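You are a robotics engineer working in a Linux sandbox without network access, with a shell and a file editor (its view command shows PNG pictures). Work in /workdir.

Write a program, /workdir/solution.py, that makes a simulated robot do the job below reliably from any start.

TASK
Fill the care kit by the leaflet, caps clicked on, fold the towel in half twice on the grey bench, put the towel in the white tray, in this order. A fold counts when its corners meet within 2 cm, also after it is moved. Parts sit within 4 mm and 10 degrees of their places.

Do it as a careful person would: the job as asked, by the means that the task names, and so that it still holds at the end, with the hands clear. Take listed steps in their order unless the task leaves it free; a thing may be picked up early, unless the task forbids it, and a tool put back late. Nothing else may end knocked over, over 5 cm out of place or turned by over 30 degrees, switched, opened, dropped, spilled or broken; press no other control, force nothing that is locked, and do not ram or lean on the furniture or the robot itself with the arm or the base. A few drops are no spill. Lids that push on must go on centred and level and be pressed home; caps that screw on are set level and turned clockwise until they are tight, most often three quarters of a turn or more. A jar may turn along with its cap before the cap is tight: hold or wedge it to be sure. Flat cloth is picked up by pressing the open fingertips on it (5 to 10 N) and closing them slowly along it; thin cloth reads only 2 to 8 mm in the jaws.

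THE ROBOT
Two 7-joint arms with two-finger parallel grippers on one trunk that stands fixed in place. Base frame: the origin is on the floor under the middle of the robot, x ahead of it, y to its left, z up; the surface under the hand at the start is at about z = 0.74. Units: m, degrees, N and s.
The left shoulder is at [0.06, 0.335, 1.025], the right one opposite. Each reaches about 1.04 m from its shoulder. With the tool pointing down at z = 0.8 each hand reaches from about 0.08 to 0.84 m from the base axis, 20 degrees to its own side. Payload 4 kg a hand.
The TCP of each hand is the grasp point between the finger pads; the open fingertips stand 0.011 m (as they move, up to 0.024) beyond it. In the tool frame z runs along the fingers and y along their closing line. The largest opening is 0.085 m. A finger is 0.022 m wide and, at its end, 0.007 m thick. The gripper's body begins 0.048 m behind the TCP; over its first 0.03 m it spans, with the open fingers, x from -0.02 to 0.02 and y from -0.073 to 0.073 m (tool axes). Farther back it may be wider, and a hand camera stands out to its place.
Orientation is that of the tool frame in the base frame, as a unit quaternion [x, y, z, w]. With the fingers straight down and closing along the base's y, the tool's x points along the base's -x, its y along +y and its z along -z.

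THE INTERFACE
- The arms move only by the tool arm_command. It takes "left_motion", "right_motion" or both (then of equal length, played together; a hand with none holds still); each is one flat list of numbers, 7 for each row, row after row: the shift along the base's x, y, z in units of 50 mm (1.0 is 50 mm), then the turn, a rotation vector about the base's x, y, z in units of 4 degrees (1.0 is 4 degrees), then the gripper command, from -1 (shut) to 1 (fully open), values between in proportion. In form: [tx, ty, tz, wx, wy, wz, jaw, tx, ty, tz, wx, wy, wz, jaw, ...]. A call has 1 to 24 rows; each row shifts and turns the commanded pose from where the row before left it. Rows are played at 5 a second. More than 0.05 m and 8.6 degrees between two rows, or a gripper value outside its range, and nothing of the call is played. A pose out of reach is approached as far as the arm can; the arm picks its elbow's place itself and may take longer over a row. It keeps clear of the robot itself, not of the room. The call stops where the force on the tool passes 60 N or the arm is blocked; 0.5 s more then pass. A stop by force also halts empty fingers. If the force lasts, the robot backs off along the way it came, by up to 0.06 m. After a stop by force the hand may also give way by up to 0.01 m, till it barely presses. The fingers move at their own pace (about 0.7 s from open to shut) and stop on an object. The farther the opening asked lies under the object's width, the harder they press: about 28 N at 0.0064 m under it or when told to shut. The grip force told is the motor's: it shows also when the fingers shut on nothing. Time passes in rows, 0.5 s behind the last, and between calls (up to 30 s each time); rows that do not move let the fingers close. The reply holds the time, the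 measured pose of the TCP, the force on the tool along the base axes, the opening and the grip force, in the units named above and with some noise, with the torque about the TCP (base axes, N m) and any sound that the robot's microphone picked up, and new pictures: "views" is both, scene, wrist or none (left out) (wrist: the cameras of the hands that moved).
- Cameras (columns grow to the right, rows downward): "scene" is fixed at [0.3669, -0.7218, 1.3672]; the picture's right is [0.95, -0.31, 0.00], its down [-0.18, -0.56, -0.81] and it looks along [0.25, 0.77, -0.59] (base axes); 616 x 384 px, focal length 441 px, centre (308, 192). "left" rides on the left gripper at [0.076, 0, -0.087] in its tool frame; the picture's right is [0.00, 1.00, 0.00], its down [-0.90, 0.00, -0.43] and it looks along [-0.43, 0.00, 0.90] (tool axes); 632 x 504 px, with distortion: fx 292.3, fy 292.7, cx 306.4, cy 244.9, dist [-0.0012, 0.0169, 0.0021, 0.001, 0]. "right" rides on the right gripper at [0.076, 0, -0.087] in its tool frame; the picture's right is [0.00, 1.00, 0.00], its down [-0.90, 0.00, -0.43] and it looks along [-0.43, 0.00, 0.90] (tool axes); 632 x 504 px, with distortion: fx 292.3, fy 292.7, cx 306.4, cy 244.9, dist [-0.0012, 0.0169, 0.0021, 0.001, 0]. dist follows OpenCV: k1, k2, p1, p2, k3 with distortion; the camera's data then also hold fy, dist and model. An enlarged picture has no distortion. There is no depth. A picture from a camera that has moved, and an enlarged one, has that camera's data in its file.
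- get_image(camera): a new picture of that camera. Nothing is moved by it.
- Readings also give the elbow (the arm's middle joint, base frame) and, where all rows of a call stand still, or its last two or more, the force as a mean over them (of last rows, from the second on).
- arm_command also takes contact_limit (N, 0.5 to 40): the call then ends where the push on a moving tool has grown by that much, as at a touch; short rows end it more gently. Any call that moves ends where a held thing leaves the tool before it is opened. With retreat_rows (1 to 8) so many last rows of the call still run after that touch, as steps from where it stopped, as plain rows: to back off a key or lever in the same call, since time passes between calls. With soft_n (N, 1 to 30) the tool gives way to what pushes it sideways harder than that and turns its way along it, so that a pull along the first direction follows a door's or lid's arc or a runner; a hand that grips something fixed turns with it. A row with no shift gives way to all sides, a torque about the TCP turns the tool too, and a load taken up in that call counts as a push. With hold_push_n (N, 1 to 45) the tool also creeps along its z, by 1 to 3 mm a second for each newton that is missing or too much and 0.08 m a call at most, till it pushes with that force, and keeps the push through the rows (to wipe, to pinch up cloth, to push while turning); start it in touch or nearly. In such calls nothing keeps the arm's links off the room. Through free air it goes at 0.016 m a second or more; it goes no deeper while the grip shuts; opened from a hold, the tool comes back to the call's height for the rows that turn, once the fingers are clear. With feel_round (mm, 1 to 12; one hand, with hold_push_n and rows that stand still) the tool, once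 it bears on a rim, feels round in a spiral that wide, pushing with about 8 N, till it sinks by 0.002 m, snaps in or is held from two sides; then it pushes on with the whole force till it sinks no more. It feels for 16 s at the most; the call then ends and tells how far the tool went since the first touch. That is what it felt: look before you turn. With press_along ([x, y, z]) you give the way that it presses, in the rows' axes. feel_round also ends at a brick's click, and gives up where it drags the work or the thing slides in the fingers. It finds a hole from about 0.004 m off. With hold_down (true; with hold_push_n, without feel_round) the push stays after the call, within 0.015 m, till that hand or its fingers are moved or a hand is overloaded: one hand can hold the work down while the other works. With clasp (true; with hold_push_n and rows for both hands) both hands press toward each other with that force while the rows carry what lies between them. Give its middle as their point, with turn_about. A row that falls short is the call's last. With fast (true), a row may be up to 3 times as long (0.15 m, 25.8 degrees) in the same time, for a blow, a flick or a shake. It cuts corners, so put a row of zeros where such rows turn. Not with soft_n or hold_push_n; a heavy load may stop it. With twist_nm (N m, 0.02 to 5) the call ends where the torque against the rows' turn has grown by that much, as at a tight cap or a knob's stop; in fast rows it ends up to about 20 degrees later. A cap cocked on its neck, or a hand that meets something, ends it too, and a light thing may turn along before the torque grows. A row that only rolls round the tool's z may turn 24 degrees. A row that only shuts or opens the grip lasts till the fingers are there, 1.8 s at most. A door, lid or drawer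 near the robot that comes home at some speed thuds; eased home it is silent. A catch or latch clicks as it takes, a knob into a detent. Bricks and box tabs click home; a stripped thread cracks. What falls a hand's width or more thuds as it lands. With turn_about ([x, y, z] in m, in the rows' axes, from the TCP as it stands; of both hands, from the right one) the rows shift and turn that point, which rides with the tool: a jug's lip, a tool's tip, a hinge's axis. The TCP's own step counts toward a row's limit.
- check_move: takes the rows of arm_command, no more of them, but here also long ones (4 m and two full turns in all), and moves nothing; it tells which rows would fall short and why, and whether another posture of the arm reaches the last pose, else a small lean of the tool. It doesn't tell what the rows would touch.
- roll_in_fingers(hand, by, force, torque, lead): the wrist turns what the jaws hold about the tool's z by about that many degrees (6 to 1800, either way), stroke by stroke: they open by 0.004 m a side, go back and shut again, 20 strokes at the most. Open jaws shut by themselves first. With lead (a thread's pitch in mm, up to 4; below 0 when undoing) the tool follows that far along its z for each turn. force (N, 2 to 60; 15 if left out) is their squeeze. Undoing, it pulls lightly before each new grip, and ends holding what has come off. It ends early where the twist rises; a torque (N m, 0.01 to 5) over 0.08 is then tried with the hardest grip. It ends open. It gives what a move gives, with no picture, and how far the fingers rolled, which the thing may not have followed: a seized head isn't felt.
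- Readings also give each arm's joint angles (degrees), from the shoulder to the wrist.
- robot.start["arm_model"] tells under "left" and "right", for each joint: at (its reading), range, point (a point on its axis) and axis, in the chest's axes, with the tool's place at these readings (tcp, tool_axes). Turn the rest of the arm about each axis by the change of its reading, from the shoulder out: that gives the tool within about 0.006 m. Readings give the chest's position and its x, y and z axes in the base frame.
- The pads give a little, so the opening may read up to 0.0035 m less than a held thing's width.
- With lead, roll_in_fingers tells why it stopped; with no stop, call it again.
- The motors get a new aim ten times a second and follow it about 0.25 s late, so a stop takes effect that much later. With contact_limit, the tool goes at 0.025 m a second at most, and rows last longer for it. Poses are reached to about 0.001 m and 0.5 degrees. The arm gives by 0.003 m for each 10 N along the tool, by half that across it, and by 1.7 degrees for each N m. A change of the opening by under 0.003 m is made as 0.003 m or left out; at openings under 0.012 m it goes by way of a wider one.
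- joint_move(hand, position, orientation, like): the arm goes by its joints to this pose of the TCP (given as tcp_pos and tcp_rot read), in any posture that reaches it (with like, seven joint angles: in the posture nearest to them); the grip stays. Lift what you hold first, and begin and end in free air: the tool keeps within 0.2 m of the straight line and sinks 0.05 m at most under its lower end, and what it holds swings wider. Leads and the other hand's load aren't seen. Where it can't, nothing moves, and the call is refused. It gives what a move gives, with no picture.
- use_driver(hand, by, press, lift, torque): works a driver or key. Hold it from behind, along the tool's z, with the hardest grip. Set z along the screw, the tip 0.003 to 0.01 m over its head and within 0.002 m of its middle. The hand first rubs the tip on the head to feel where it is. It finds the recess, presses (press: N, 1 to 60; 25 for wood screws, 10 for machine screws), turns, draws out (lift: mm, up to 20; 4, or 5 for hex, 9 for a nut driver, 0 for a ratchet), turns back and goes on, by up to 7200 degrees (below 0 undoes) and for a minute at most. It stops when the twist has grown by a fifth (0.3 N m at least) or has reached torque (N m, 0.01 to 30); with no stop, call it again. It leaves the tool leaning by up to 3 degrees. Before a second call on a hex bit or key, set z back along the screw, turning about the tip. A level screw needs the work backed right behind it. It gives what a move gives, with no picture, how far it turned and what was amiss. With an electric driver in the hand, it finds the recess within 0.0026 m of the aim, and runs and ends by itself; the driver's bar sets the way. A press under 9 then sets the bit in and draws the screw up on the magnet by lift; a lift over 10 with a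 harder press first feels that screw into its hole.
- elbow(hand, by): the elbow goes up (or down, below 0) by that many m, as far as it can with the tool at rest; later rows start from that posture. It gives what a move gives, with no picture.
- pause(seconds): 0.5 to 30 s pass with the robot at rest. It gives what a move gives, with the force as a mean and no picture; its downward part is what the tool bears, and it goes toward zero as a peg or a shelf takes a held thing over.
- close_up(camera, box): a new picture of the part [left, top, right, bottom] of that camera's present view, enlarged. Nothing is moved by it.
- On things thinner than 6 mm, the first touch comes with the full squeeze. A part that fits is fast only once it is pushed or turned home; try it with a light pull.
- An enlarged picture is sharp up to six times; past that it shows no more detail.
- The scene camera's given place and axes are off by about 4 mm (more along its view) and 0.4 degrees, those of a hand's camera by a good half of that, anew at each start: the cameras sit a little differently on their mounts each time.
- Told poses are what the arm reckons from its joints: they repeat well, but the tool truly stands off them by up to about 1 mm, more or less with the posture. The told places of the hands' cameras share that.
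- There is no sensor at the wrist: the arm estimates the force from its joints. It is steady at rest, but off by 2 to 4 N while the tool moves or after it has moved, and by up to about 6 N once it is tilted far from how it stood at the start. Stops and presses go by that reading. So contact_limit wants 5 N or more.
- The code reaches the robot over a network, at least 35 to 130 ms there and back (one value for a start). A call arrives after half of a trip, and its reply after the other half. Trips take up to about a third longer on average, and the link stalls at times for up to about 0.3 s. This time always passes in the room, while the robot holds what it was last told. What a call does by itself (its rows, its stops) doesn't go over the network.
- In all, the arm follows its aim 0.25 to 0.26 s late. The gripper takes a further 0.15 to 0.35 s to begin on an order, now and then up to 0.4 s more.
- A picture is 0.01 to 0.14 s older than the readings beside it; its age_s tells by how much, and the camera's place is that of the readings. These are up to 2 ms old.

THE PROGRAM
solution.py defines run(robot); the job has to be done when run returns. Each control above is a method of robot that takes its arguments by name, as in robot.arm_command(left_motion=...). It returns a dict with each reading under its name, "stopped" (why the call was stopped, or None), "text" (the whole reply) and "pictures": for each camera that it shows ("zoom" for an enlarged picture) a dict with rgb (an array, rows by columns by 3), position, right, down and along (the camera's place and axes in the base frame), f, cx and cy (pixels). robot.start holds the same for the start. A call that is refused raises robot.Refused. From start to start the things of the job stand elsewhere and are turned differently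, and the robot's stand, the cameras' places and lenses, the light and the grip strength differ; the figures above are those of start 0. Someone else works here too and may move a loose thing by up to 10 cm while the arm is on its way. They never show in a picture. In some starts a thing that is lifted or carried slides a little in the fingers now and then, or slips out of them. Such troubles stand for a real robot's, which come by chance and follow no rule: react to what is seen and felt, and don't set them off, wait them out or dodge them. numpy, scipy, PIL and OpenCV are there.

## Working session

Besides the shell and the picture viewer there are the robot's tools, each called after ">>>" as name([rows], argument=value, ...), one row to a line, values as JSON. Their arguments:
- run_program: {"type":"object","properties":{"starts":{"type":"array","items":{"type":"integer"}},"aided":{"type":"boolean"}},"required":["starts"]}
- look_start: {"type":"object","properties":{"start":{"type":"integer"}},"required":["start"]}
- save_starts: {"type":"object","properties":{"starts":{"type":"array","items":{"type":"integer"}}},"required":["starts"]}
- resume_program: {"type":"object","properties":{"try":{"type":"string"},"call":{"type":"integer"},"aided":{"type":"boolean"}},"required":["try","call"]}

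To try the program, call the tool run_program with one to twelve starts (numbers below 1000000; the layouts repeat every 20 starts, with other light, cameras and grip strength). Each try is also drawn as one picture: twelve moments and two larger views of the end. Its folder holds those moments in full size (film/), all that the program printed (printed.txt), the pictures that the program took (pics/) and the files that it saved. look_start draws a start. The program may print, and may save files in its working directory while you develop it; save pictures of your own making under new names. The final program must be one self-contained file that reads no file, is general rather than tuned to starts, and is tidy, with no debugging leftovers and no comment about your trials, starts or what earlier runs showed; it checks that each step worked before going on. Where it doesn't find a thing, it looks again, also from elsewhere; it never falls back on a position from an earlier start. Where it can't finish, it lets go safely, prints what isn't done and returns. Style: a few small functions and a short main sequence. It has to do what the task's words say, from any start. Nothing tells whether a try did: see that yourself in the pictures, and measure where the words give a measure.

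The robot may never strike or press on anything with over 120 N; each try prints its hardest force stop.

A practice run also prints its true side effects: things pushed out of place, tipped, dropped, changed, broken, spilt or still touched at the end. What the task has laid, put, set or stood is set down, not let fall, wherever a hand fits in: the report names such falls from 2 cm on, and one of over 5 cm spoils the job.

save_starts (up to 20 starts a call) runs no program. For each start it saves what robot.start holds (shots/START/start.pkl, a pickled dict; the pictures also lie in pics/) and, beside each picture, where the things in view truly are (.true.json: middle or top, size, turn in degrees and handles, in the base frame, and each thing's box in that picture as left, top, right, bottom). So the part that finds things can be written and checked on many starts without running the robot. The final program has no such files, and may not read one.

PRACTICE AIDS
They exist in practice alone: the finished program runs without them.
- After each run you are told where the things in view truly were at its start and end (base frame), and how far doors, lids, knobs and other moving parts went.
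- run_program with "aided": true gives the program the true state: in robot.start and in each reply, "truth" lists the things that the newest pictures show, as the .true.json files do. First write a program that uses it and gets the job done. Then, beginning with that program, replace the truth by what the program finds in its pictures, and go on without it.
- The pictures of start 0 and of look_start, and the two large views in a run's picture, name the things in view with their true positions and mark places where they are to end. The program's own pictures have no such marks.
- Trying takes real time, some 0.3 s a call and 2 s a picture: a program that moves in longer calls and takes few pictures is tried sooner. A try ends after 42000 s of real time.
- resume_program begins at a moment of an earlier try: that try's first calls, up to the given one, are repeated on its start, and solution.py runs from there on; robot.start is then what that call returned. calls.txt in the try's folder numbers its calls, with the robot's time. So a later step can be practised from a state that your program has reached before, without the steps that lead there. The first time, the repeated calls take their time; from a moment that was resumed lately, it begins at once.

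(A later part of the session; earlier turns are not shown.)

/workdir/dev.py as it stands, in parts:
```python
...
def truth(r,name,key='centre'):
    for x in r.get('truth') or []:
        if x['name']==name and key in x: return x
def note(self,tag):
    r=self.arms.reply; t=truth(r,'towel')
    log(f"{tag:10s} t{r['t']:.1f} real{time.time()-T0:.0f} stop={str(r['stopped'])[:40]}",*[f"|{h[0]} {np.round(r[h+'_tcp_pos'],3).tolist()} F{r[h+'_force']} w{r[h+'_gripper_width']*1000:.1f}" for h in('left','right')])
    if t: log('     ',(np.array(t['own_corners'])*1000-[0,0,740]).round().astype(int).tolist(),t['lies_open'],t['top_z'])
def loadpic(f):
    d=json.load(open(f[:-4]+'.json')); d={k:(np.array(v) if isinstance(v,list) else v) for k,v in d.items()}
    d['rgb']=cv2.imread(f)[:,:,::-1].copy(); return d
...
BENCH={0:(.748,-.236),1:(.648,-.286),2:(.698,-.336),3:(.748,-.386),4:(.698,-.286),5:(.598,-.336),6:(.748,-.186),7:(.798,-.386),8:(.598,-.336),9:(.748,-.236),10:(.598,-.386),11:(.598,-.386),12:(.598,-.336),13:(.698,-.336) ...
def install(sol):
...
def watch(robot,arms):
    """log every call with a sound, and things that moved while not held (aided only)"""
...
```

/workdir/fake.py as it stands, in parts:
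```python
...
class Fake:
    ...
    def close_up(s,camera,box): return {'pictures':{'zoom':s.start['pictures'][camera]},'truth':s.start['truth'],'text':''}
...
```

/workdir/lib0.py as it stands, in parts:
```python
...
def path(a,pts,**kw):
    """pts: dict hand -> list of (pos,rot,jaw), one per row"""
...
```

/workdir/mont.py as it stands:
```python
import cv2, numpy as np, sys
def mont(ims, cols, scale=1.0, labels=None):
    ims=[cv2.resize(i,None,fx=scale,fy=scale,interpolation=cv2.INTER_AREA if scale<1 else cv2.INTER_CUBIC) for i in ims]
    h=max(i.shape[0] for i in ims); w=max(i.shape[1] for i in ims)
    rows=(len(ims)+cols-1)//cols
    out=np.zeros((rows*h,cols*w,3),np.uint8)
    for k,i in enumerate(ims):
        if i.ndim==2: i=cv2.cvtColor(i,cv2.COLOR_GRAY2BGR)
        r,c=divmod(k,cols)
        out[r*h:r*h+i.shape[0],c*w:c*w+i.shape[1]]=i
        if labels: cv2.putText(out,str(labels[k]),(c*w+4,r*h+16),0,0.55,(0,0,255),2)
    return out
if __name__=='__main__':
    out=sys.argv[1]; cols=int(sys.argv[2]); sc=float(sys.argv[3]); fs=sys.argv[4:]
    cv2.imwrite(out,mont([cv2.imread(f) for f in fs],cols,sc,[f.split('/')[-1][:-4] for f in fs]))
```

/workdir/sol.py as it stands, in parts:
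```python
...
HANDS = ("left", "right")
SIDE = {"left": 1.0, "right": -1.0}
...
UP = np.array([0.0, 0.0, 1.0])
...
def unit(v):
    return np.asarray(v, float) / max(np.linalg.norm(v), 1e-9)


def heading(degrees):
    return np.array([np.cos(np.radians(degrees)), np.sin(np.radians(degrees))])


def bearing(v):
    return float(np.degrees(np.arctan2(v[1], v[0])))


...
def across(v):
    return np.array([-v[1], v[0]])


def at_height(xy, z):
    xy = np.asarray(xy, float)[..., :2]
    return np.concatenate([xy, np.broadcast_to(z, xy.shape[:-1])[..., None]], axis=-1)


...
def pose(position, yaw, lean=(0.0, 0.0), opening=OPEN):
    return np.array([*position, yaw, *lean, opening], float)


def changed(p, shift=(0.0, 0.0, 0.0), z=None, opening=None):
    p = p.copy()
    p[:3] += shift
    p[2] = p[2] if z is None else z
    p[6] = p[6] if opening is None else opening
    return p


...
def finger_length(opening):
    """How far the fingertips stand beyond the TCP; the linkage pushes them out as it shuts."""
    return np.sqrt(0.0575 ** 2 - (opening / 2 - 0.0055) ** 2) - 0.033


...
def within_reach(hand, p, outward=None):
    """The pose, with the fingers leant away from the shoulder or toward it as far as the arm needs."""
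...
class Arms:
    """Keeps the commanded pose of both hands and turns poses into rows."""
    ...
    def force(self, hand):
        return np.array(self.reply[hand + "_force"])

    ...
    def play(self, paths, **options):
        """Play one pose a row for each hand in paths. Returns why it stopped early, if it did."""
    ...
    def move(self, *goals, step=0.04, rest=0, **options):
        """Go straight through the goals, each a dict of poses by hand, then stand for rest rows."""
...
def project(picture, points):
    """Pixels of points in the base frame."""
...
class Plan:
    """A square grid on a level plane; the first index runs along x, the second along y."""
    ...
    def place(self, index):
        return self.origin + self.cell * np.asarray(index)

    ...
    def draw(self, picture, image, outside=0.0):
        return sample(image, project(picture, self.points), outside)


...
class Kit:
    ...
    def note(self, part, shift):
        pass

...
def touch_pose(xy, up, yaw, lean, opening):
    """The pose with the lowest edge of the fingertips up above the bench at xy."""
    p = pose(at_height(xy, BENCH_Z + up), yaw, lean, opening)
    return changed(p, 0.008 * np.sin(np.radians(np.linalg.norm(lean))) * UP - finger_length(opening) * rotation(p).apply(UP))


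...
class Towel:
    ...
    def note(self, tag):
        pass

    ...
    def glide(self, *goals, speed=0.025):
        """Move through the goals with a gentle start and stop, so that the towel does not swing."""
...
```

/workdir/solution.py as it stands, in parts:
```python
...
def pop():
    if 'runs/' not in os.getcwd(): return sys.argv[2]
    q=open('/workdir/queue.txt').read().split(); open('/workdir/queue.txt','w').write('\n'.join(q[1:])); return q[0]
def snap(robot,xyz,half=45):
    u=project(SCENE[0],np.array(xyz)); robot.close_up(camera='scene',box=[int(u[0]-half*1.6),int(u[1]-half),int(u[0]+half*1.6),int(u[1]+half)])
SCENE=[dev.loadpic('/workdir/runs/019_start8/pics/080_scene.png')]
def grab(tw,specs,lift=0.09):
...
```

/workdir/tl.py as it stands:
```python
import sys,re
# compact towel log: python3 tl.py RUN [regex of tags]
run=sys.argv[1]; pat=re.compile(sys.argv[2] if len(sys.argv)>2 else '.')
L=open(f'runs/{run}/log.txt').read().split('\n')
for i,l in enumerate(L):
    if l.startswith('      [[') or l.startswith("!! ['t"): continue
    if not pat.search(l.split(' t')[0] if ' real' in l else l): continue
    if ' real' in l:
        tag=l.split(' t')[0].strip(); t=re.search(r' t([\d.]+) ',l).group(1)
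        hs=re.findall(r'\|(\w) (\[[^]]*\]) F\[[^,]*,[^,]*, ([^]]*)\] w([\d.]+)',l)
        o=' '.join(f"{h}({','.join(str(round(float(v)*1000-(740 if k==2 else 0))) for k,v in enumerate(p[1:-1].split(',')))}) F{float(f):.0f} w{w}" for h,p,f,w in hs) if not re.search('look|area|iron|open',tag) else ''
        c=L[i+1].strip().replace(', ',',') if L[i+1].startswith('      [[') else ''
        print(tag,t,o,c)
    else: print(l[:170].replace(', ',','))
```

>>> resume_program(try="019_start8", call=38, aided=true)

```text
start 8: the program ran to its end; ended at 110 s after 5 calls; force stops 0; side effects: dry towel is still touched; picture: runs/022_start8/film.png
truly, at the start (base frame, m): white tray middle [0.346, -0.428, 0.751], turned -10.0 degrees; lens mist bottle middle [0.406, -0.434, 0.781], turned -10.0 degrees; black dust blower middle [0.293, -0.417, 0.79], turned -10.0 degrees; anti-fog dropper middle [0.277, -0.475, 0.774], turned -10.0 degrees; seal grease pot middle [0.336, -0.485, 0.761], turned -10.0 degrees; purple lens brush middle [0.395, -0.495, 0.773], turned -10.0 degrees; yellow swab tube middle [0.353, -0.425, 0.775], turned -10.0 degrees; blue mist cap middle [0.261, -0.529, 0.756], turned -10.0 degrees; green dropper cap middle [0.393, -0.552, 0.754], turned -10.0 degrees; orange grease lid middle [0.308, -0.537, 0.749], turned -10.0 degrees; purple brush cap middle [0.354, -0.545, 0.757], turned -10.0 degrees; towel middle [0.402, 0.022, 0.769], its own corners [[0.505, -0.005, 0.744], [0.477, 0.084, 0.741], [0.321, 0.021, 0.742], [0.375, -0.054, 0.741]], 29% lying open; grey bench top [0.598, -0.336, 0.74], turned 90.0 degrees; white tray top [0.336, -0.482, 0.744], turned -10.0 degrees; care kit leaflet middle [0.722, -0.206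, 0.873], turned -85.0 degrees
truly, at the end (base frame, m): white tray middle [0.346, -0.428, 0.751], turned -10.0 degrees; lens mist bottle middle [0.406, -0.434, 0.781], turned -10.0 degrees; black dust blower middle [0.293, -0.417, 0.79], turned -10.0 degrees; anti-fog dropper middle [0.277, -0.475, 0.774], turned -10.0 degrees; seal grease pot middle [0.336, -0.485, 0.761], turned -10.0 degrees; purple lens brush middle [0.395, -0.495, 0.773], turned -10.0 degrees; yellow swab tube middle [0.353, -0.425, 0.775], turned -10.0 degrees; blue mist cap middle [0.261, -0.529, 0.756], turned -10.0 degrees; green dropper cap middle [0.393, -0.552, 0.754], turned -10.0 degrees; orange grease lid middle [0.308, -0.537, 0.749], turned -10.0 degrees; purple brush cap middle [0.354, -0.545, 0.757], turned -10.0 degrees; towel middle [0.5, 0.096, 0.794], its own corners [[0.556, 0.199, 0.837], [0.553, 0.198, 0.828], [0.55, 0.011, 0.837], [0.541, 0.011, 0.843]], 32% lying open; grey bench top [0.598, -0.336, 0.74], turned 90.0 degrees; white tray top [0.336, -0.482, 0.744], turned -10.0 degrees; care kit leaflet middle [0.722, -0.206, 0.873], turned -85.0 degrees
```

>>> resume_program(try="019_start8", call=38, aided=true)

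```text
start 8: the program ran to its end; ended at 115 s after 5 calls; force stops 0; side effects: dry towel is still touched; picture: runs/023_start8/film.png
truly, at the start (base frame, m): white tray middle [0.346, -0.428, 0.751], turned -10.0 degrees; lens mist bottle middle [0.406, -0.434, 0.781], turned -10.0 degrees; black dust blower middle [0.293, -0.417, 0.79], turned -10.0 degrees; anti-fog dropper middle [0.277, -0.475, 0.774], turned -10.0 degrees; seal grease pot middle [0.336, -0.485, 0.761], turned -10.0 degrees; purple lens brush middle [0.395, -0.495, 0.773], turned -10.0 degrees; yellow swab tube middle [0.353, -0.425, 0.775], turned -10.0 degrees; blue mist cap middle [0.261, -0.529, 0.756], turned -10.0 degrees; green dropper cap middle [0.393, -0.552, 0.754], turned -10.0 degrees; orange grease lid middle [0.308, -0.537, 0.749], turned -10.0 degrees; purple brush cap middle [0.354, -0.545, 0.757], turned -10.0 degrees; towel middle [0.402, 0.022, 0.769], its own corners [[0.505, -0.005, 0.744], [0.477, 0.084, 0.741], [0.321, 0.021, 0.742], [0.375, -0.054, 0.741]], 29% lying open; grey bench top [0.598, -0.336, 0.74], turned 90.0 degrees; white tray top [0.336, -0.482, 0.744], turned -10.0 degrees; care kit leaflet middle [0.722, -0.206, 0.873], turned -85.0 degrees
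truly, at the end (base frame, m): white tray middle [0.346, -0.428, 0.751], turned -10.0 degrees; lens mist bottle middle [0.406, -0.434, 0.781], turned -10.0 degrees; black dust blower middle [0.293, -0.417, 0.79], turned -10.0 degrees; anti-fog dropper middle [0.277, -0.475, 0.774], turned -10.0 degrees; seal grease pot middle [0.336, -0.485, 0.761], turned -10.0 degrees; purple lens brush middle [0.395, -0.495, 0.773], turned -10.0 degrees; yellow swab tube middle [0.353, -0.425, 0.775], turned -10.0 degrees; blue mist cap middle [0.261, -0.529, 0.756], turned -10.0 degrees; green dropper cap middle [0.393, -0.552, 0.754], turned -10.0 degrees; orange grease lid middle [0.308, -0.537, 0.749], turned -10.0 degrees; purple brush cap middle [0.354, -0.545, 0.757], turned -10.0 degrees; towel middle [0.506, 0.096, 0.8], its own corners [[0.546, 0.245, 0.847], [0.542, 0.239, 0.844], [0.55, -0.046, 0.831], [0.536, -0.033, 0.836]], 22% lying open; grey bench top [0.598, -0.336, 0.74], turned 90.0 degrees; white tray top [0.336, -0.482, 0.744], turned -10.0 degrees; care kit leaflet middle [0.722, -0.206, 0.873], turned -85.0 degrees
```

```bash
cd /workdir; for r in 020 021 022 023; do python3 tl.py ${r}_start8; done; python3 mont.py viz/a.png 2 1 $(for r in 020 021 022 023; do ls runs/${r}_start8/pics/*zoom*.png | tail -1; done)
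```

```text
slide
start 98.3 l(453,55,352) F-1 w83.2 r(452,-265,280) F2 w85.3 [[553,256,10],[553,250,9],[550,-47,13],[537,-41,3]] 0.52 0.757
above 102.2 l(525,226,43) F1 w0.0 r(515,-14,45) F1 w0.0 [[553,256,10],[553,250,9],[550,-47,13],[537,-41,3]] 0.52 0.757
pressed 103.6 l(526,226,26) F6 w0.0 r(515,-15,26) F4 w0.0 [[553,257,8],[554,250,8],[555,-48,9],[542,-40,7]] 0.53 0.758
slid 105.1 l(541,224,26) F6 w0.0 r(515,-29,26) F5 w0.0 [[569,255,6],[570,248,6],[554,-53,10],[543,-46,5]] 0.52 0.756
off 106.3 l(540,225,73) F1 w0.0 r(515,-30,75) F-1 w0.0 [[569,253,8],[569,246,8],[556,-52,7],[549,-47,6]] 0.52 0.755
down 110.3 l(501,201,15) F8 w79.9 r(500,10,15) F5 w80.7 [[570,253,8],[570,246,7],[556,-51,8],[549,-46,6]] 0.52 0.755
shut 114.6 l(501,193,26) F7 w5.9 r(501,19,27) F7 w2.4 [[542,243,6],[558,229,9],[562,-2,2],[549,-7,2]] 0.4 0.771
!! fell short {'left': [0.5,0.2,0.853,180.0,-0.0,-0.0,0.0],'right': [0.5,0.01,0.851,180.0,0.0,0.0,0.0]}
up 116.2 l(500,193,112) F-0 w5.9 r(499,19,111) F-0 w2.4 [[539,240,78],[548,228,67],[585,17,8],[541,8,55]] 0.35 0.855
hard
start 98.3 l(453,55,352) F-1 w83.2 r(452,-265,280) F2 w85.3 [[553,256,10],[553,250,9],[550,-47,13],[537,-41,3]] 0.52 0.757
down 103.8 l(530,215,20) F16 w61.6 r(523,1,20) F14 w60.8 [[555,256,5],[557,249,6],[559,-47,6],[549,-40,4]] 0.52 0.755
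shut 115.0 l(532,211,27) F21 w9.2 r(524,4,26) F14 w5.1 [[559,227,4],[560,226,2],[559,-21,4],[550,-11,4]] 0.45 0.77
up 117.2 l(528,211,104) F-1 w4.1 r(521,6,107) F0 w5.1 [[556,224,74],[556,219,70],[593,11,8],[548,-5,73]] 0.39 0.842
edge60
start 98.3 l(453,55,352) F-1 w83.2 r(452,-265,280) F2 w85.3 [[553,256,10],[553,250,9],[550,-47,13],[537,-41,3]] 0.52 0.757
down 103.8 l(533,229,19) F8 w64.0 r(527,-19,18) F16 w65.1 [[554,257,6],[555,250,7],[554,-47,11],[542,-39,5]] 0.53 0.757
shut 107.2 l(534,199,26) F10 w5.9 r(530,12,26) F19 w8.4 [[558,201,13],[555,201,4],[555,7,17],[545,10,25]] 0.41 0.776
up 109.4 l(533,197,111) F-1 w4.1 r(526,12,104) F-0 w3.5 [[556,199,97],[553,198,88],[550,11,97],[541,11,103]] 0.32 0.855
straddle
start 98.3 l(453,55,352) F-1 w83.2 r(452,-265,280) F2 w85.3 [[553,256,10],[553,250,9],[550,-47,13],[537,-41,3]] 0.52 0.757
down 103.6 l(538,237,17) F8 w66.7 r(537,-35,22) F9 w50.5 [[553,256,10],[553,250,9],[558,-47,5],[538,-41,3]] 0.53 0.756
shut 113.0 l(538,238,24) F6 w5.9 r(538,-34,25) F8 w4.1 [[545,245,19],[541,239,16],[551,-45,5],[538,-32,10]] 0.41 0.772
up 114.7 l(538,238,112) F-0 w5.9 r(536,-35,111) F1 w4.1 [[545,245,107],[542,239,104],[550,-46,91],[536,-32,96]] 0.22 0.855
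```

View /workdir/viz/a.png

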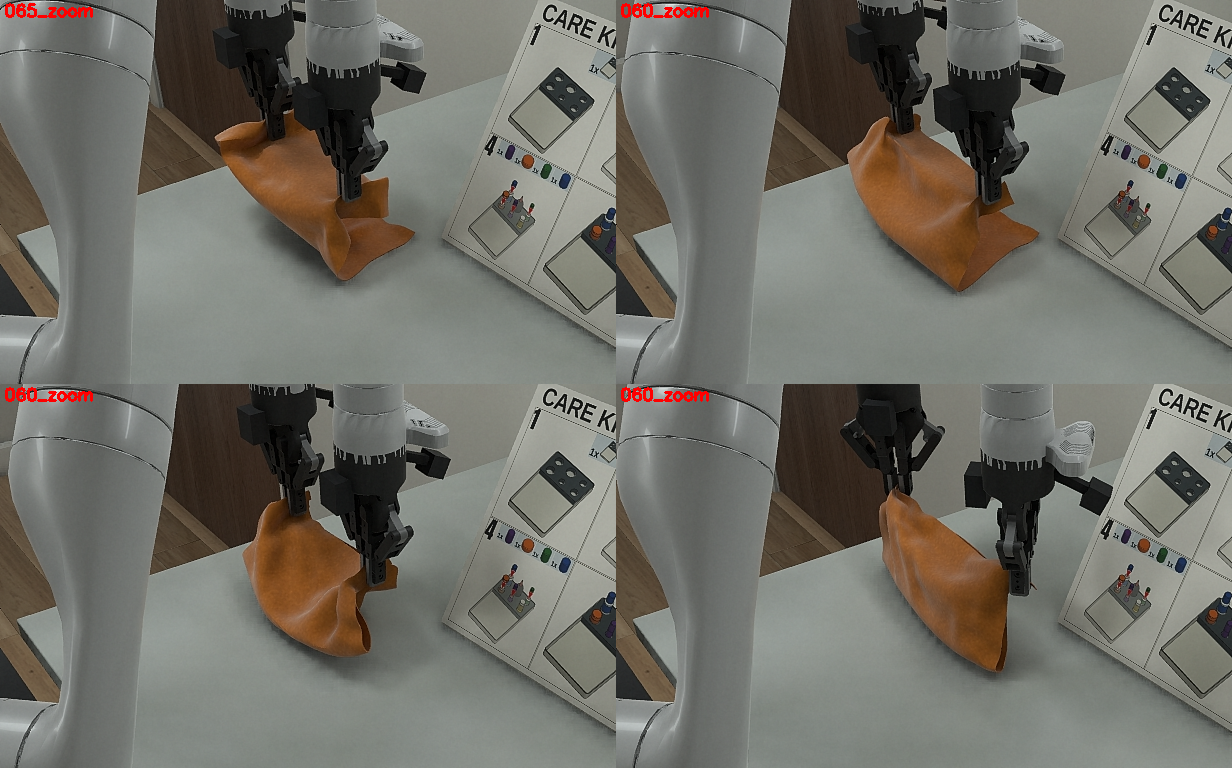

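```bash
cd /workdir
for s in 8 1 4 2; do python3 tl.py 019_start$s look | tail -1; done; grep -n -E " (6[5-9]|7[0-2])\.[0-9] s" runs/019_start8/calls.txt;  grep -n " 89.3 s" runs/019_start1/calls.txt
```

```text
look area 0.0801 66.6  [[520,246,1],[238,264,2],[243,-34,3],[525,-14,1]] 0.93 0.76
look area 0.0830 89.3  [[599,319,4],[308,304,1],[325,16,16],[590,34,2]] 0.96 0.756
look area 0.0788 74.1  [[606,272,1],[347,315,2],[340,18,3],[622,36,1]] 0.91 0.758
look area 0.0803 103.6  [[394,8,1],[637,-20,1],[648,261,7],[381,228,1]] 0.95 0.766
23:23 66.6 s arm_command
24:24 71.7 s arm_command
32:32 89.3 s arm_command
```

```bash
cd /workdir && python3 - <<'E'
from sol import *
from dev import *
ims=[]
for s,k in((8,31),(4,31)):
    p=loadpic(f'runs/019_start{s}/pics/{k:03d}_left.png'); bx,by=BENCH[s%20]
    plan=Plan([bx-0.21,by+0.45],0.18,0.0005,0.742); im=plan.draw(p,p['rgb'][:,:,::-1].copy())
    g=im[...,2].astype(np.float32); m=np.median(g[250:450,250:450]); ims.append(np.clip((g-m)*5+128,0,255).astype(np.uint8))
cv2.imwrite('viz/a.png',np.hstack(ims))
E
```

```text
(no output)
```

View /workdir/viz/a.png

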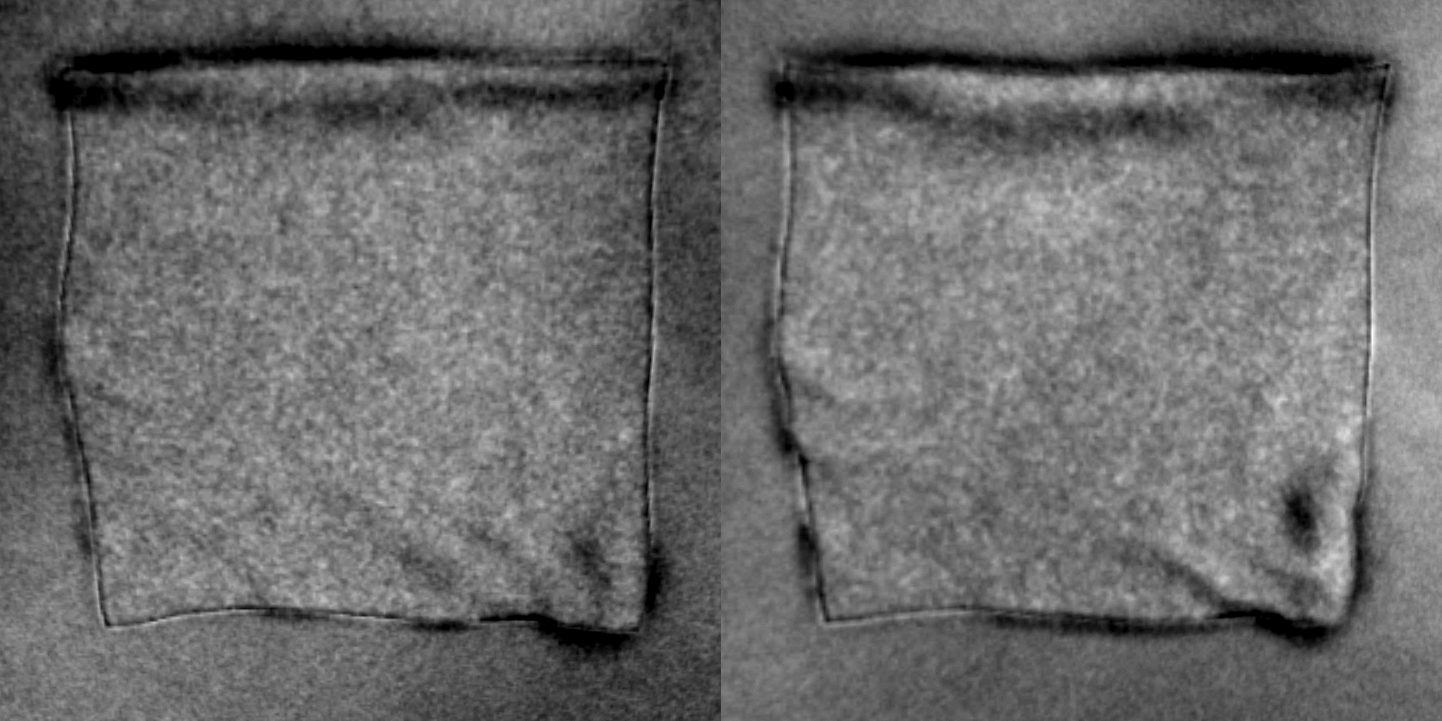

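```bash
cd /workdir && cat > exp_fold.py <<'E'
import sys; sys.path.insert(0,'/workdir')
import sol, dev, os
from sol import *
dev.install(sol)
def pop():
    if 'runs/' not in os.getcwd(): return sys.argv[2]
    q=open('/workdir/queue.txt').read().split(); open('/workdir/queue.txt','w').write('\n'.join(q[1:])); return q[0]
def snap(robot,xyz,half=45):
    u=project(SCENE[0],np.array(xyz)); robot.close_up(camera='scene',box=[int(u[0]-half*1.6),int(u[1]-half),int(u[0]+half*1.6),int(u[1]+half)])
SCENE=[dev.loadpic('/workdir/runs/019_start8/pics/080_scene.png')]
def C(tw): return np.array(dev.truth(tw.arms.reply,'towel')['own_corners'])[:,:2]
def tp(h,xy,up,yaw,lean=(0,0),op=0.):
    p=within_reach(h,touch_pose(xy,up,yaw,np.array(lean,float),op)); return touch_pose(xy,up,yaw,p[4:6],op)
def jaws(tw,specs,a,b,n=7):
    """specs: hand -> (inward, shift); go from opening a to b keeping the tips' height"""
    arms=tw.arms; paths={}
    for h,(inw,sh) in specs.items():
        p=arms.pose[h]; op=a+(b-a)*np.clip(np.arange(-1,n+2)/n,0,1)
        paths[h]=[changed(p,at_height(np.array(inw)*sh*(a-last)/2+0.0004*(k%2),finger_length(last)-finger_length(a)),opening=now) for k,(last,now) in enumerate(zip(op,op[1:]))]
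    arms.play(paths)
def grab(tw,specs,bite,F,tilt,sh,th):
    """specs: hand -> (centre, yaw, inward)"""
    arms=tw.arms
    P={h:tp(h,np.array(c),th-0.001-0.0003*F,yaw,np.array(inw)*tilt,bite) for h,(c,yaw,inw) in specs.items()}
    arms.move({h:within_reach(h,changed(p,0.12*UP)) for h,p in P.items()},{h:changed(p,0.05*UP) for h,p in P.items()},step=0.05,rest=2)
    free={h:arms.force(h)[2] for h in P}
    arms.move({h:changed(p,0.015*UP) for h,p in P.items()},P,step=0.02,rest=2); tw.note('down')
    arms.move({h:changed(p,np.clip((arms.force(h)[2]-free[h]-F)*0.0003,-0.003,0.006)*UP) for h,p in P.items()})
    jaws(tw,{h:(s[2],sh) for h,s in specs.items()},bite,0.); tw.note('shut')
def arc(tw,S,E,Y0,Y1,L1,fr):
    G=[]
    for f in fr:
        a=np.pi*f
        G.append({h:tp(h,S[h]+(E[h]-S[h])*(1-np.cos(a))/2,0.004+0.125*np.sin(a),Y0[h]+(Y1[h]-Y0[h])*f,np.array(L1[h])*f) for h in S})
    tw.glide(*G,speed=0.02)
def run(robot):
  try:
    arms=Arms(robot); dev.watch(robot,arms); tw=Towel(arms,[0.39,0.11]); v=pop(); dev.log(v); tw.note('start')
    v=v.split(','); X=np.array([1.,0]); Y=np.array([0,1.]); c=C(tw); top={'left':1,'right':2}; bot={'left':0,'right':3}
    if v[0]=='straddle':
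        turn=float(v[1]); d0={h:unit([-1,SIDE[h]]) for h in HANDS}; Y0={'left':135,'right':225}; Y1={h:Y0[h]-SIDE[h]*turn for h in HANDS}
        S={h:c[top[h]]-0.018*d0[h] for h in HANDS}
        grab(tw,{h:(S[h],Y0[h],across(d0[h])) for h in HANDS},0.06,6,0,0,0.)
        off={h:0.012*heading(bearing(d0[h])-SIDE[h]*turn) for h in HANDS}; L1={h:(0,0) for h in HANDS}; wide=0.05; up=0.002; sh=0
    else:
        bite,tilt,up,land,sh=float(v[1])/1000,float(v[2]),float(v[3])/1000,float(v[4])/1000,float(v[5]); Y0=Y1={'left':270,'right':270}
        S={h:c[top[h]]+X*(bite/2-0.003)-SIDE[h]*0.014*Y for h in HANDS}
        grab(tw,{h:(S[h],Y0[h],X) for h in HANDS},bite,10,1.5,1,0.0006); S={h:S[h]+X*bite/2 for h in HANDS}
        off={h:land*X+SIDE[h]*0.014*Y for h in HANDS}; L1={h:-tilt*X for h in HANDS}; wide=0.04
    arc(tw,S,{h:c[bot[h]]-off[h] for h in HANDS},Y0,Y1,L1,np.linspace(0.1,0.8,8)); tw.note('near')
    c=C(tw); tw.glide({h:tp(h,c[bot[h]]-off[h],up,Y1[h],L1[h]) for h in HANDS},speed=0.01); tw.note('laid')
    snap(robot,[0.47,0.11,0.76],62)
    jaws(tw,{h:(-X,sh) for h in HANDS},0.,wide,5); tw.note('open')
    arms.move({h:changed(arms.pose[h],0.04*UP) for h in HANDS},{h:within_reach(h,changed(arms.pose[h],0.14*UP)) for h in HANDS},step=0.025); tw.note('off')
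    snap(robot,[0.47,0.11,0.76],62)
  except robot.Refused as e: dev.log('REFUSED',e)
E
cp exp_fold.py solution.py; for v in straddle,90 edge,44,40,4,20,0; do python3 fake.py 8 $v 2>&1 | tail -1; done; echo straddle,90 straddle,0 edge,44,40,4,24,0 edge,30,0,0,18,0 > queue.txt
```

```text
calls 9 t 21.499999999999996
calls 9 t 22.499999999999996
```

>>> resume_program(try="019_start8", call=23, aided=true)

```text
start 8: the program ran to its end; ended at 96 s after 10 calls; force stops 0; side effects: none; picture: runs/024_start8/film.png
truly, at the start (base frame, m): white tray middle [0.346, -0.428, 0.751], turned -10.0 degrees; lens mist bottle middle [0.406, -0.434, 0.781], turned -10.0 degrees; black dust blower middle [0.293, -0.417, 0.79], turned -10.0 degrees; anti-fog dropper middle [0.277, -0.475, 0.774], turned -10.0 degrees; seal grease pot middle [0.336, -0.485, 0.761], turned -10.0 degrees; purple lens brush middle [0.395, -0.495, 0.773], turned -10.0 degrees; yellow swab tube middle [0.353, -0.425, 0.775], turned -10.0 degrees; blue mist cap middle [0.261, -0.529, 0.756], turned -10.0 degrees; green dropper cap middle [0.393, -0.552, 0.754], turned -10.0 degrees; orange grease lid middle [0.308, -0.537, 0.749], turned -10.0 degrees; purple brush cap middle [0.354, -0.545, 0.757], turned -10.0 degrees; towel middle [0.402, 0.022, 0.769], its own corners [[0.505, -0.005, 0.744], [0.477, 0.084, 0.741], [0.321, 0.021, 0.742], [0.375, -0.054, 0.741]], 29% lying open; grey bench top [0.598, -0.336, 0.74], turned 90.0 degrees; white tray top [0.336, -0.482, 0.744], turned -10.0 degrees; care kit leaflet middle [0.722, -0.206, 0.873], turned -85.0 degrees
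truly, at the end (base frame, m): white tray middle [0.346, -0.428, 0.751], turned -10.0 degrees; lens mist bottle middle [0.406, -0.434, 0.781], turned -10.0 degrees; black dust blower middle [0.293, -0.417, 0.79], turned -10.0 degrees; anti-fog dropper middle [0.277, -0.475, 0.774], turned -10.0 degrees; seal grease pot middle [0.336, -0.485, 0.761], turned -10.0 degrees; purple lens brush middle [0.395, -0.495, 0.773], turned -10.0 degrees; yellow swab tube middle [0.353, -0.425, 0.775], turned -10.0 degrees; blue mist cap middle [0.261, -0.529, 0.756], turned -10.0 degrees; green dropper cap middle [0.393, -0.552, 0.754], turned -10.0 degrees; orange grease lid middle [0.308, -0.537, 0.749], turned -10.0 degrees; purple brush cap middle [0.354, -0.545, 0.757], turned -10.0 degrees; towel middle [0.465, 0.123, 0.746], its own corners [[0.53, 0.271, 0.741], [0.504, 0.262, 0.743], [0.49, -0.023, 0.743], [0.517, -0.012, 0.741]], 40% lying open; grey bench top [0.598, -0.336, 0.74], turned 90.0 degrees; white tray top [0.336, -0.482, 0.744], turned -10.0 degrees; care kit leaflet middle [0.722, -0.206, 0.873], turned -85.0 degrees
```

>>> resume_program(try="019_start8", call=23, aided=true)

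```text
start 8: the program ran to its end; ended at 95 s after 10 calls; force stops 0; side effects: none; picture: runs/025_start8/film.png
truly, at the start (base frame, m): white tray middle [0.346, -0.428, 0.751], turned -10.0 degrees; lens mist bottle middle [0.406, -0.434, 0.781], turned -10.0 degrees; black dust blower middle [0.293, -0.417, 0.79], turned -10.0 degrees; anti-fog dropper middle [0.277, -0.475, 0.774], turned -10.0 degrees; seal grease pot middle [0.336, -0.485, 0.761], turned -10.0 degrees; purple lens brush middle [0.395, -0.495, 0.773], turned -10.0 degrees; yellow swab tube middle [0.353, -0.425, 0.775], turned -10.0 degrees; blue mist cap middle [0.261, -0.529, 0.756], turned -10.0 degrees; green dropper cap middle [0.393, -0.552, 0.754], turned -10.0 degrees; orange grease lid middle [0.308, -0.537, 0.749], turned -10.0 degrees; purple brush cap middle [0.354, -0.545, 0.757], turned -10.0 degrees; towel middle [0.402, 0.022, 0.769], its own corners [[0.505, -0.005, 0.744], [0.477, 0.084, 0.741], [0.321, 0.021, 0.742], [0.375, -0.054, 0.741]], 29% lying open; grey bench top [0.598, -0.336, 0.74], turned 90.0 degrees; white tray top [0.336, -0.482, 0.744], turned -10.0 degrees; care kit leaflet middle [0.722, -0.206, 0.873], turned -85.0 degrees
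truly, at the end (base frame, m): white tray middle [0.346, -0.428, 0.751], turned -10.0 degrees; lens mist bottle middle [0.406, -0.434, 0.781], turned -10.0 degrees; black dust blower middle [0.293, -0.417, 0.79], turned -10.0 degrees; anti-fog dropper middle [0.277, -0.475, 0.774], turned -10.0 degrees; seal grease pot middle [0.336, -0.485, 0.761], turned -10.0 degrees; purple lens brush middle [0.395, -0.495, 0.773], turned -10.0 degrees; yellow swab tube middle [0.353, -0.425, 0.775], turned -10.0 degrees; blue mist cap middle [0.261, -0.529, 0.756], turned -10.0 degrees; green dropper cap middle [0.393, -0.552, 0.754], turned -10.0 degrees; orange grease lid middle [0.308, -0.537, 0.749], turned -10.0 degrees; purple brush cap middle [0.354, -0.545, 0.757], turned -10.0 degrees; towel middle [0.47, 0.12, 0.745], its own corners [[0.499, 0.269, 0.741], [0.545, 0.262, 0.762], [0.505, 0.004, 0.744], [0.512, -0.011, 0.741]], 50% lying open; grey bench top [0.598, -0.336, 0.74], turned 90.0 degrees; white tray top [0.336, -0.482, 0.744], turned -10.0 degrees; care kit leaflet middle [0.722, -0.206, 0.873], turned -85.0 degrees
```

>>> resume_program(try="019_start8", call=23, aided=true)

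```text
start 8: the program ran to its end; ended at 95 s after 10 calls; force stops 0; side effects: none; picture: runs/026_start8/film.png
truly, at the start (base frame, m): white tray middle [0.346, -0.428, 0.751], turned -10.0 degrees; lens mist bottle middle [0.406, -0.434, 0.781], turned -10.0 degrees; black dust blower middle [0.293, -0.417, 0.79], turned -10.0 degrees; anti-fog dropper middle [0.277, -0.475, 0.774], turned -10.0 degrees; seal grease pot middle [0.336, -0.485, 0.761], turned -10.0 degrees; purple lens brush middle [0.395, -0.495, 0.773], turned -10.0 degrees; yellow swab tube middle [0.353, -0.425, 0.775], turned -10.0 degrees; blue mist cap middle [0.261, -0.529, 0.756], turned -10.0 degrees; green dropper cap middle [0.393, -0.552, 0.754], turned -10.0 degrees; orange grease lid middle [0.308, -0.537, 0.749], turned -10.0 degrees; purple brush cap middle [0.354, -0.545, 0.757], turned -10.0 degrees; towel middle [0.402, 0.022, 0.769], its own corners [[0.505, -0.005, 0.744], [0.477, 0.084, 0.741], [0.321, 0.021, 0.742], [0.375, -0.054, 0.741]], 29% lying open; grey bench top [0.598, -0.336, 0.74], turned 90.0 degrees; white tray top [0.336, -0.482, 0.744], turned -10.0 degrees; care kit leaflet middle [0.722, -0.206, 0.873], turned -85.0 degrees
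truly, at the end (base frame, m): white tray middle [0.346, -0.428, 0.751], turned -10.0 degrees; lens mist bottle middle [0.406, -0.434, 0.781], turned -10.0 degrees; black dust blower middle [0.293, -0.417, 0.79], turned -10.0 degrees; anti-fog dropper middle [0.277, -0.475, 0.774], turned -10.0 degrees; seal grease pot middle [0.336, -0.485, 0.761], turned -10.0 degrees; purple lens brush middle [0.395, -0.495, 0.773], turned -10.0 degrees; yellow swab tube middle [0.353, -0.425, 0.775], turned -10.0 degrees; blue mist cap middle [0.261, -0.529, 0.756], turned -10.0 degrees; green dropper cap middle [0.393, -0.552, 0.754], turned -10.0 degrees; orange grease lid middle [0.308, -0.537, 0.749], turned -10.0 degrees; purple brush cap middle [0.354, -0.545, 0.757], turned -10.0 degrees; towel middle [0.471, 0.128, 0.745], its own corners [[0.517, 0.283, 0.741], [0.462, 0.265, 0.744], [0.555, -0.015, 0.756], [0.535, 0.002, 0.741]], 45% lying open; grey bench top [0.598, -0.336, 0.74], turned 90.0 degrees; white tray top [0.336, -0.482, 0.744], turned -10.0 degrees; care kit leaflet middle [0.722, -0.206, 0.873], turned -85.0 degrees
```

>>> resume_program(try="019_start8", call=23, aided=true)

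```text
start 8: the program ran to its end; ended at 90 s after 10 calls; force stops 0; side effects: none; picture: runs/027_start8/film.png
truly, at the start (base frame, m): white tray middle [0.346, -0.428, 0.751], turned -10.0 degrees; lens mist bottle middle [0.406, -0.434, 0.781], turned -10.0 degrees; black dust blower middle [0.293, -0.417, 0.79], turned -10.0 degrees; anti-fog dropper middle [0.277, -0.475, 0.774], turned -10.0 degrees; seal grease pot middle [0.336, -0.485, 0.761], turned -10.0 degrees; purple lens brush middle [0.395, -0.495, 0.773], turned -10.0 degrees; yellow swab tube middle [0.353, -0.425, 0.775], turned -10.0 degrees; blue mist cap middle [0.261, -0.529, 0.756], turned -10.0 degrees; green dropper cap middle [0.393, -0.552, 0.754], turned -10.0 degrees; orange grease lid middle [0.308, -0.537, 0.749], turned -10.0 degrees; purple brush cap middle [0.354, -0.545, 0.757], turned -10.0 degrees; towel middle [0.402, 0.022, 0.769], its own corners [[0.505, -0.005, 0.744], [0.477, 0.084, 0.741], [0.321, 0.021, 0.742], [0.375, -0.054, 0.741]], 29% lying open; grey bench top [0.598, -0.336, 0.74], turned 90.0 degrees; white tray top [0.336, -0.482, 0.744], turned -10.0 degrees; care kit leaflet middle [0.722, -0.206, 0.873], turned -85.0 degrees
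truly, at the end (base frame, m): white tray middle [0.346, -0.428, 0.751], turned -10.0 degrees; lens mist bottle middle [0.406, -0.434, 0.781], turned -10.0 degrees; black dust blower middle [0.293, -0.417, 0.79], turned -10.0 degrees; anti-fog dropper middle [0.277, -0.475, 0.774], turned -10.0 degrees; seal grease pot middle [0.336, -0.485, 0.761], turned -10.0 degrees; purple lens brush middle [0.395, -0.495, 0.773], turned -10.0 degrees; yellow swab tube middle [0.353, -0.425, 0.775], turned -10.0 degrees; blue mist cap middle [0.261, -0.529, 0.756], turned -10.0 degrees; green dropper cap middle [0.393, -0.552, 0.754], turned -10.0 degrees; orange grease lid middle [0.308, -0.537, 0.749], turned -10.0 degrees; purple brush cap middle [0.354, -0.545, 0.757], turned -10.0 degrees; towel middle [0.462, 0.132, 0.745], its own corners [[0.485, 0.296, 0.741], [0.481, 0.27, 0.754], [0.504, -0.006, 0.745], [0.547, 0.011, 0.741]], 43% lying open; grey bench top [0.598, -0.336, 0.74], turned 90.0 degrees; white tray top [0.336, -0.482, 0.744], turned -10.0 degrees; care kit leaflet middle [0.722, -0.206, 0.873], turned -85.0 degrees
```

```bash
cd /workdir; for r in 024 025 026 027; do python3 tl.py ${r}_start8 | grep -v -E '^(start|open)'; done; python3 mont.py viz/a.png 2 0.9 $(for r in 024 025 026 027; do ls runs/${r}_start8/pics/*zoom*.png | tail -2; done)
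```

```text
straddle,90
down 71.8 l(255,251,21) F12 w62.4 r(256,-21,19) F10 w57.2 [[520,246,1],[238,264,2],[243,-33,2],[525,-14,1]] 0.93 0.76
shut 78.2 l(255,250,26) F8 w2.4 r(257,-20,24) F8 w2.7 [[512,256,1],[246,257,3],[246,-30,1],[518,-17,1]] 0.84 0.762
near 82.9 l(487,239,100) F1 w2.4 r(492,-7,101) F-0 w2.4 [[503,271,1],[491,247,76],[500,-21,79],[510,-14,1]] 0.41 0.834
laid 85.8 l(495,262,28) F5 w2.4 r(501,-5,27) F1 w2.4 [[515,278,1],[501,268,3],[513,-16,4],[512,-13,1]] 0.41 0.767
off 95.5 l(494,262,162) F-1 w50.0 r(502,-5,163) F2 w50.5 [[530,271,1],[504,262,3],[490,-23,3],[517,-12,1]] 0.4 0.767
straddle,0
down 71.8 l(255,251,20) F12 w62.9 r(257,-21,19) F10 w58.1 [[520,246,1],[238,264,2],[243,-33,3],[525,-14,1]] 0.93 0.76
shut 81.5 l(254,250,26) F10 w10.0 r(257,-20,24) F8 w2.4 [[511,258,1],[247,251,22],[255,-21,4],[518,-11,1]] 0.86 0.762
near 86.4 l(502,240,100) F0 w10.0 r(507,-6,101) F1 w2.4 [[511,258,1],[496,241,94],[505,-8,81],[519,-10,1]] 0.43 0.836
laid 89.3 l(520,250,27) F4 w10.0 r(528,-1,26) F2 w2.4 [[511,275,1],[513,251,22],[526,-2,7],[519,-12,1]] 0.48 0.764
off 95.1 l(519,249,162) F-0 w49.7 r(528,-1,163) F1 w50.5 [[499,269,1],[545,262,22],[505,4,4],[512,-11,1]] 0.5 0.764
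edge,44,40,4,24,0
down 72.8 l(260,249,20) F1 w45.6 r(262,-19,22) F9 w44.8 [[508,257,1],[238,263,1],[243,-34,3],[523,-6,1]] 0.94 0.76
shut 82.3 l(279,249,25) F24 w10.5 r(283,-18,25) F12 w3.5 [[506,280,1],[273,262,2],[283,-28,15],[523,0,1]] 0.85 0.77
near 86.8 l(487,234,100) F-2 w2.7 r(492,-1,102) F1 w2.4 [[504,278,1],[474,247,81],[487,-11,94],[526,-2,1]] 0.41 0.845
laid 89.9 l(495,264,28) F1 w2.7 r(515,12,28) F1 w2.4 [[508,281,1],[479,277,11],[510,2,20],[527,4,1]] 0.41 0.772
off 94.8 l(495,265,165) F-1 w40.5 r(515,12,168) F-1 w40.0 [[517,283,1],[462,265,4],[555,-15,16],[535,2,1]] 0.45 0.767
edge,30,0,0,18,0
down 72.8 l(253,248,22) F5 w31.6 r(255,-18,24) F11 w30.0 [[510,255,1],[234,263,1],[242,-34,3],[523,-8,1]] 0.95 0.76
shut 76.3 l(265,247,26) F20 w3.2 r(268,-18,25) F12 w2.4 [[502,264,1],[260,263,2],[269,-34,2],[521,0,1]] 0.87 0.759
near 80.8 l(479,233,101) F-0 w2.7 r(484,-2,101) F1 w2.4 [[503,263,1],[478,248,76],[484,-18,78],[528,1,1]] 0.41 0.832
laid 83.8 l(484,248,28) F10 w2.7 r(510,16,27) F6 w2.4 [[503,288,1],[483,262,3],[510,0,4],[541,10,1]] 0.42 0.762
off 89.9 l(484,248,163) F-0 w40.5 r(510,16,162) F0 w39.7 [[485,296,1],[481,270,14],[504,-6,5],[547,11,1]] 0.43 0.776
```

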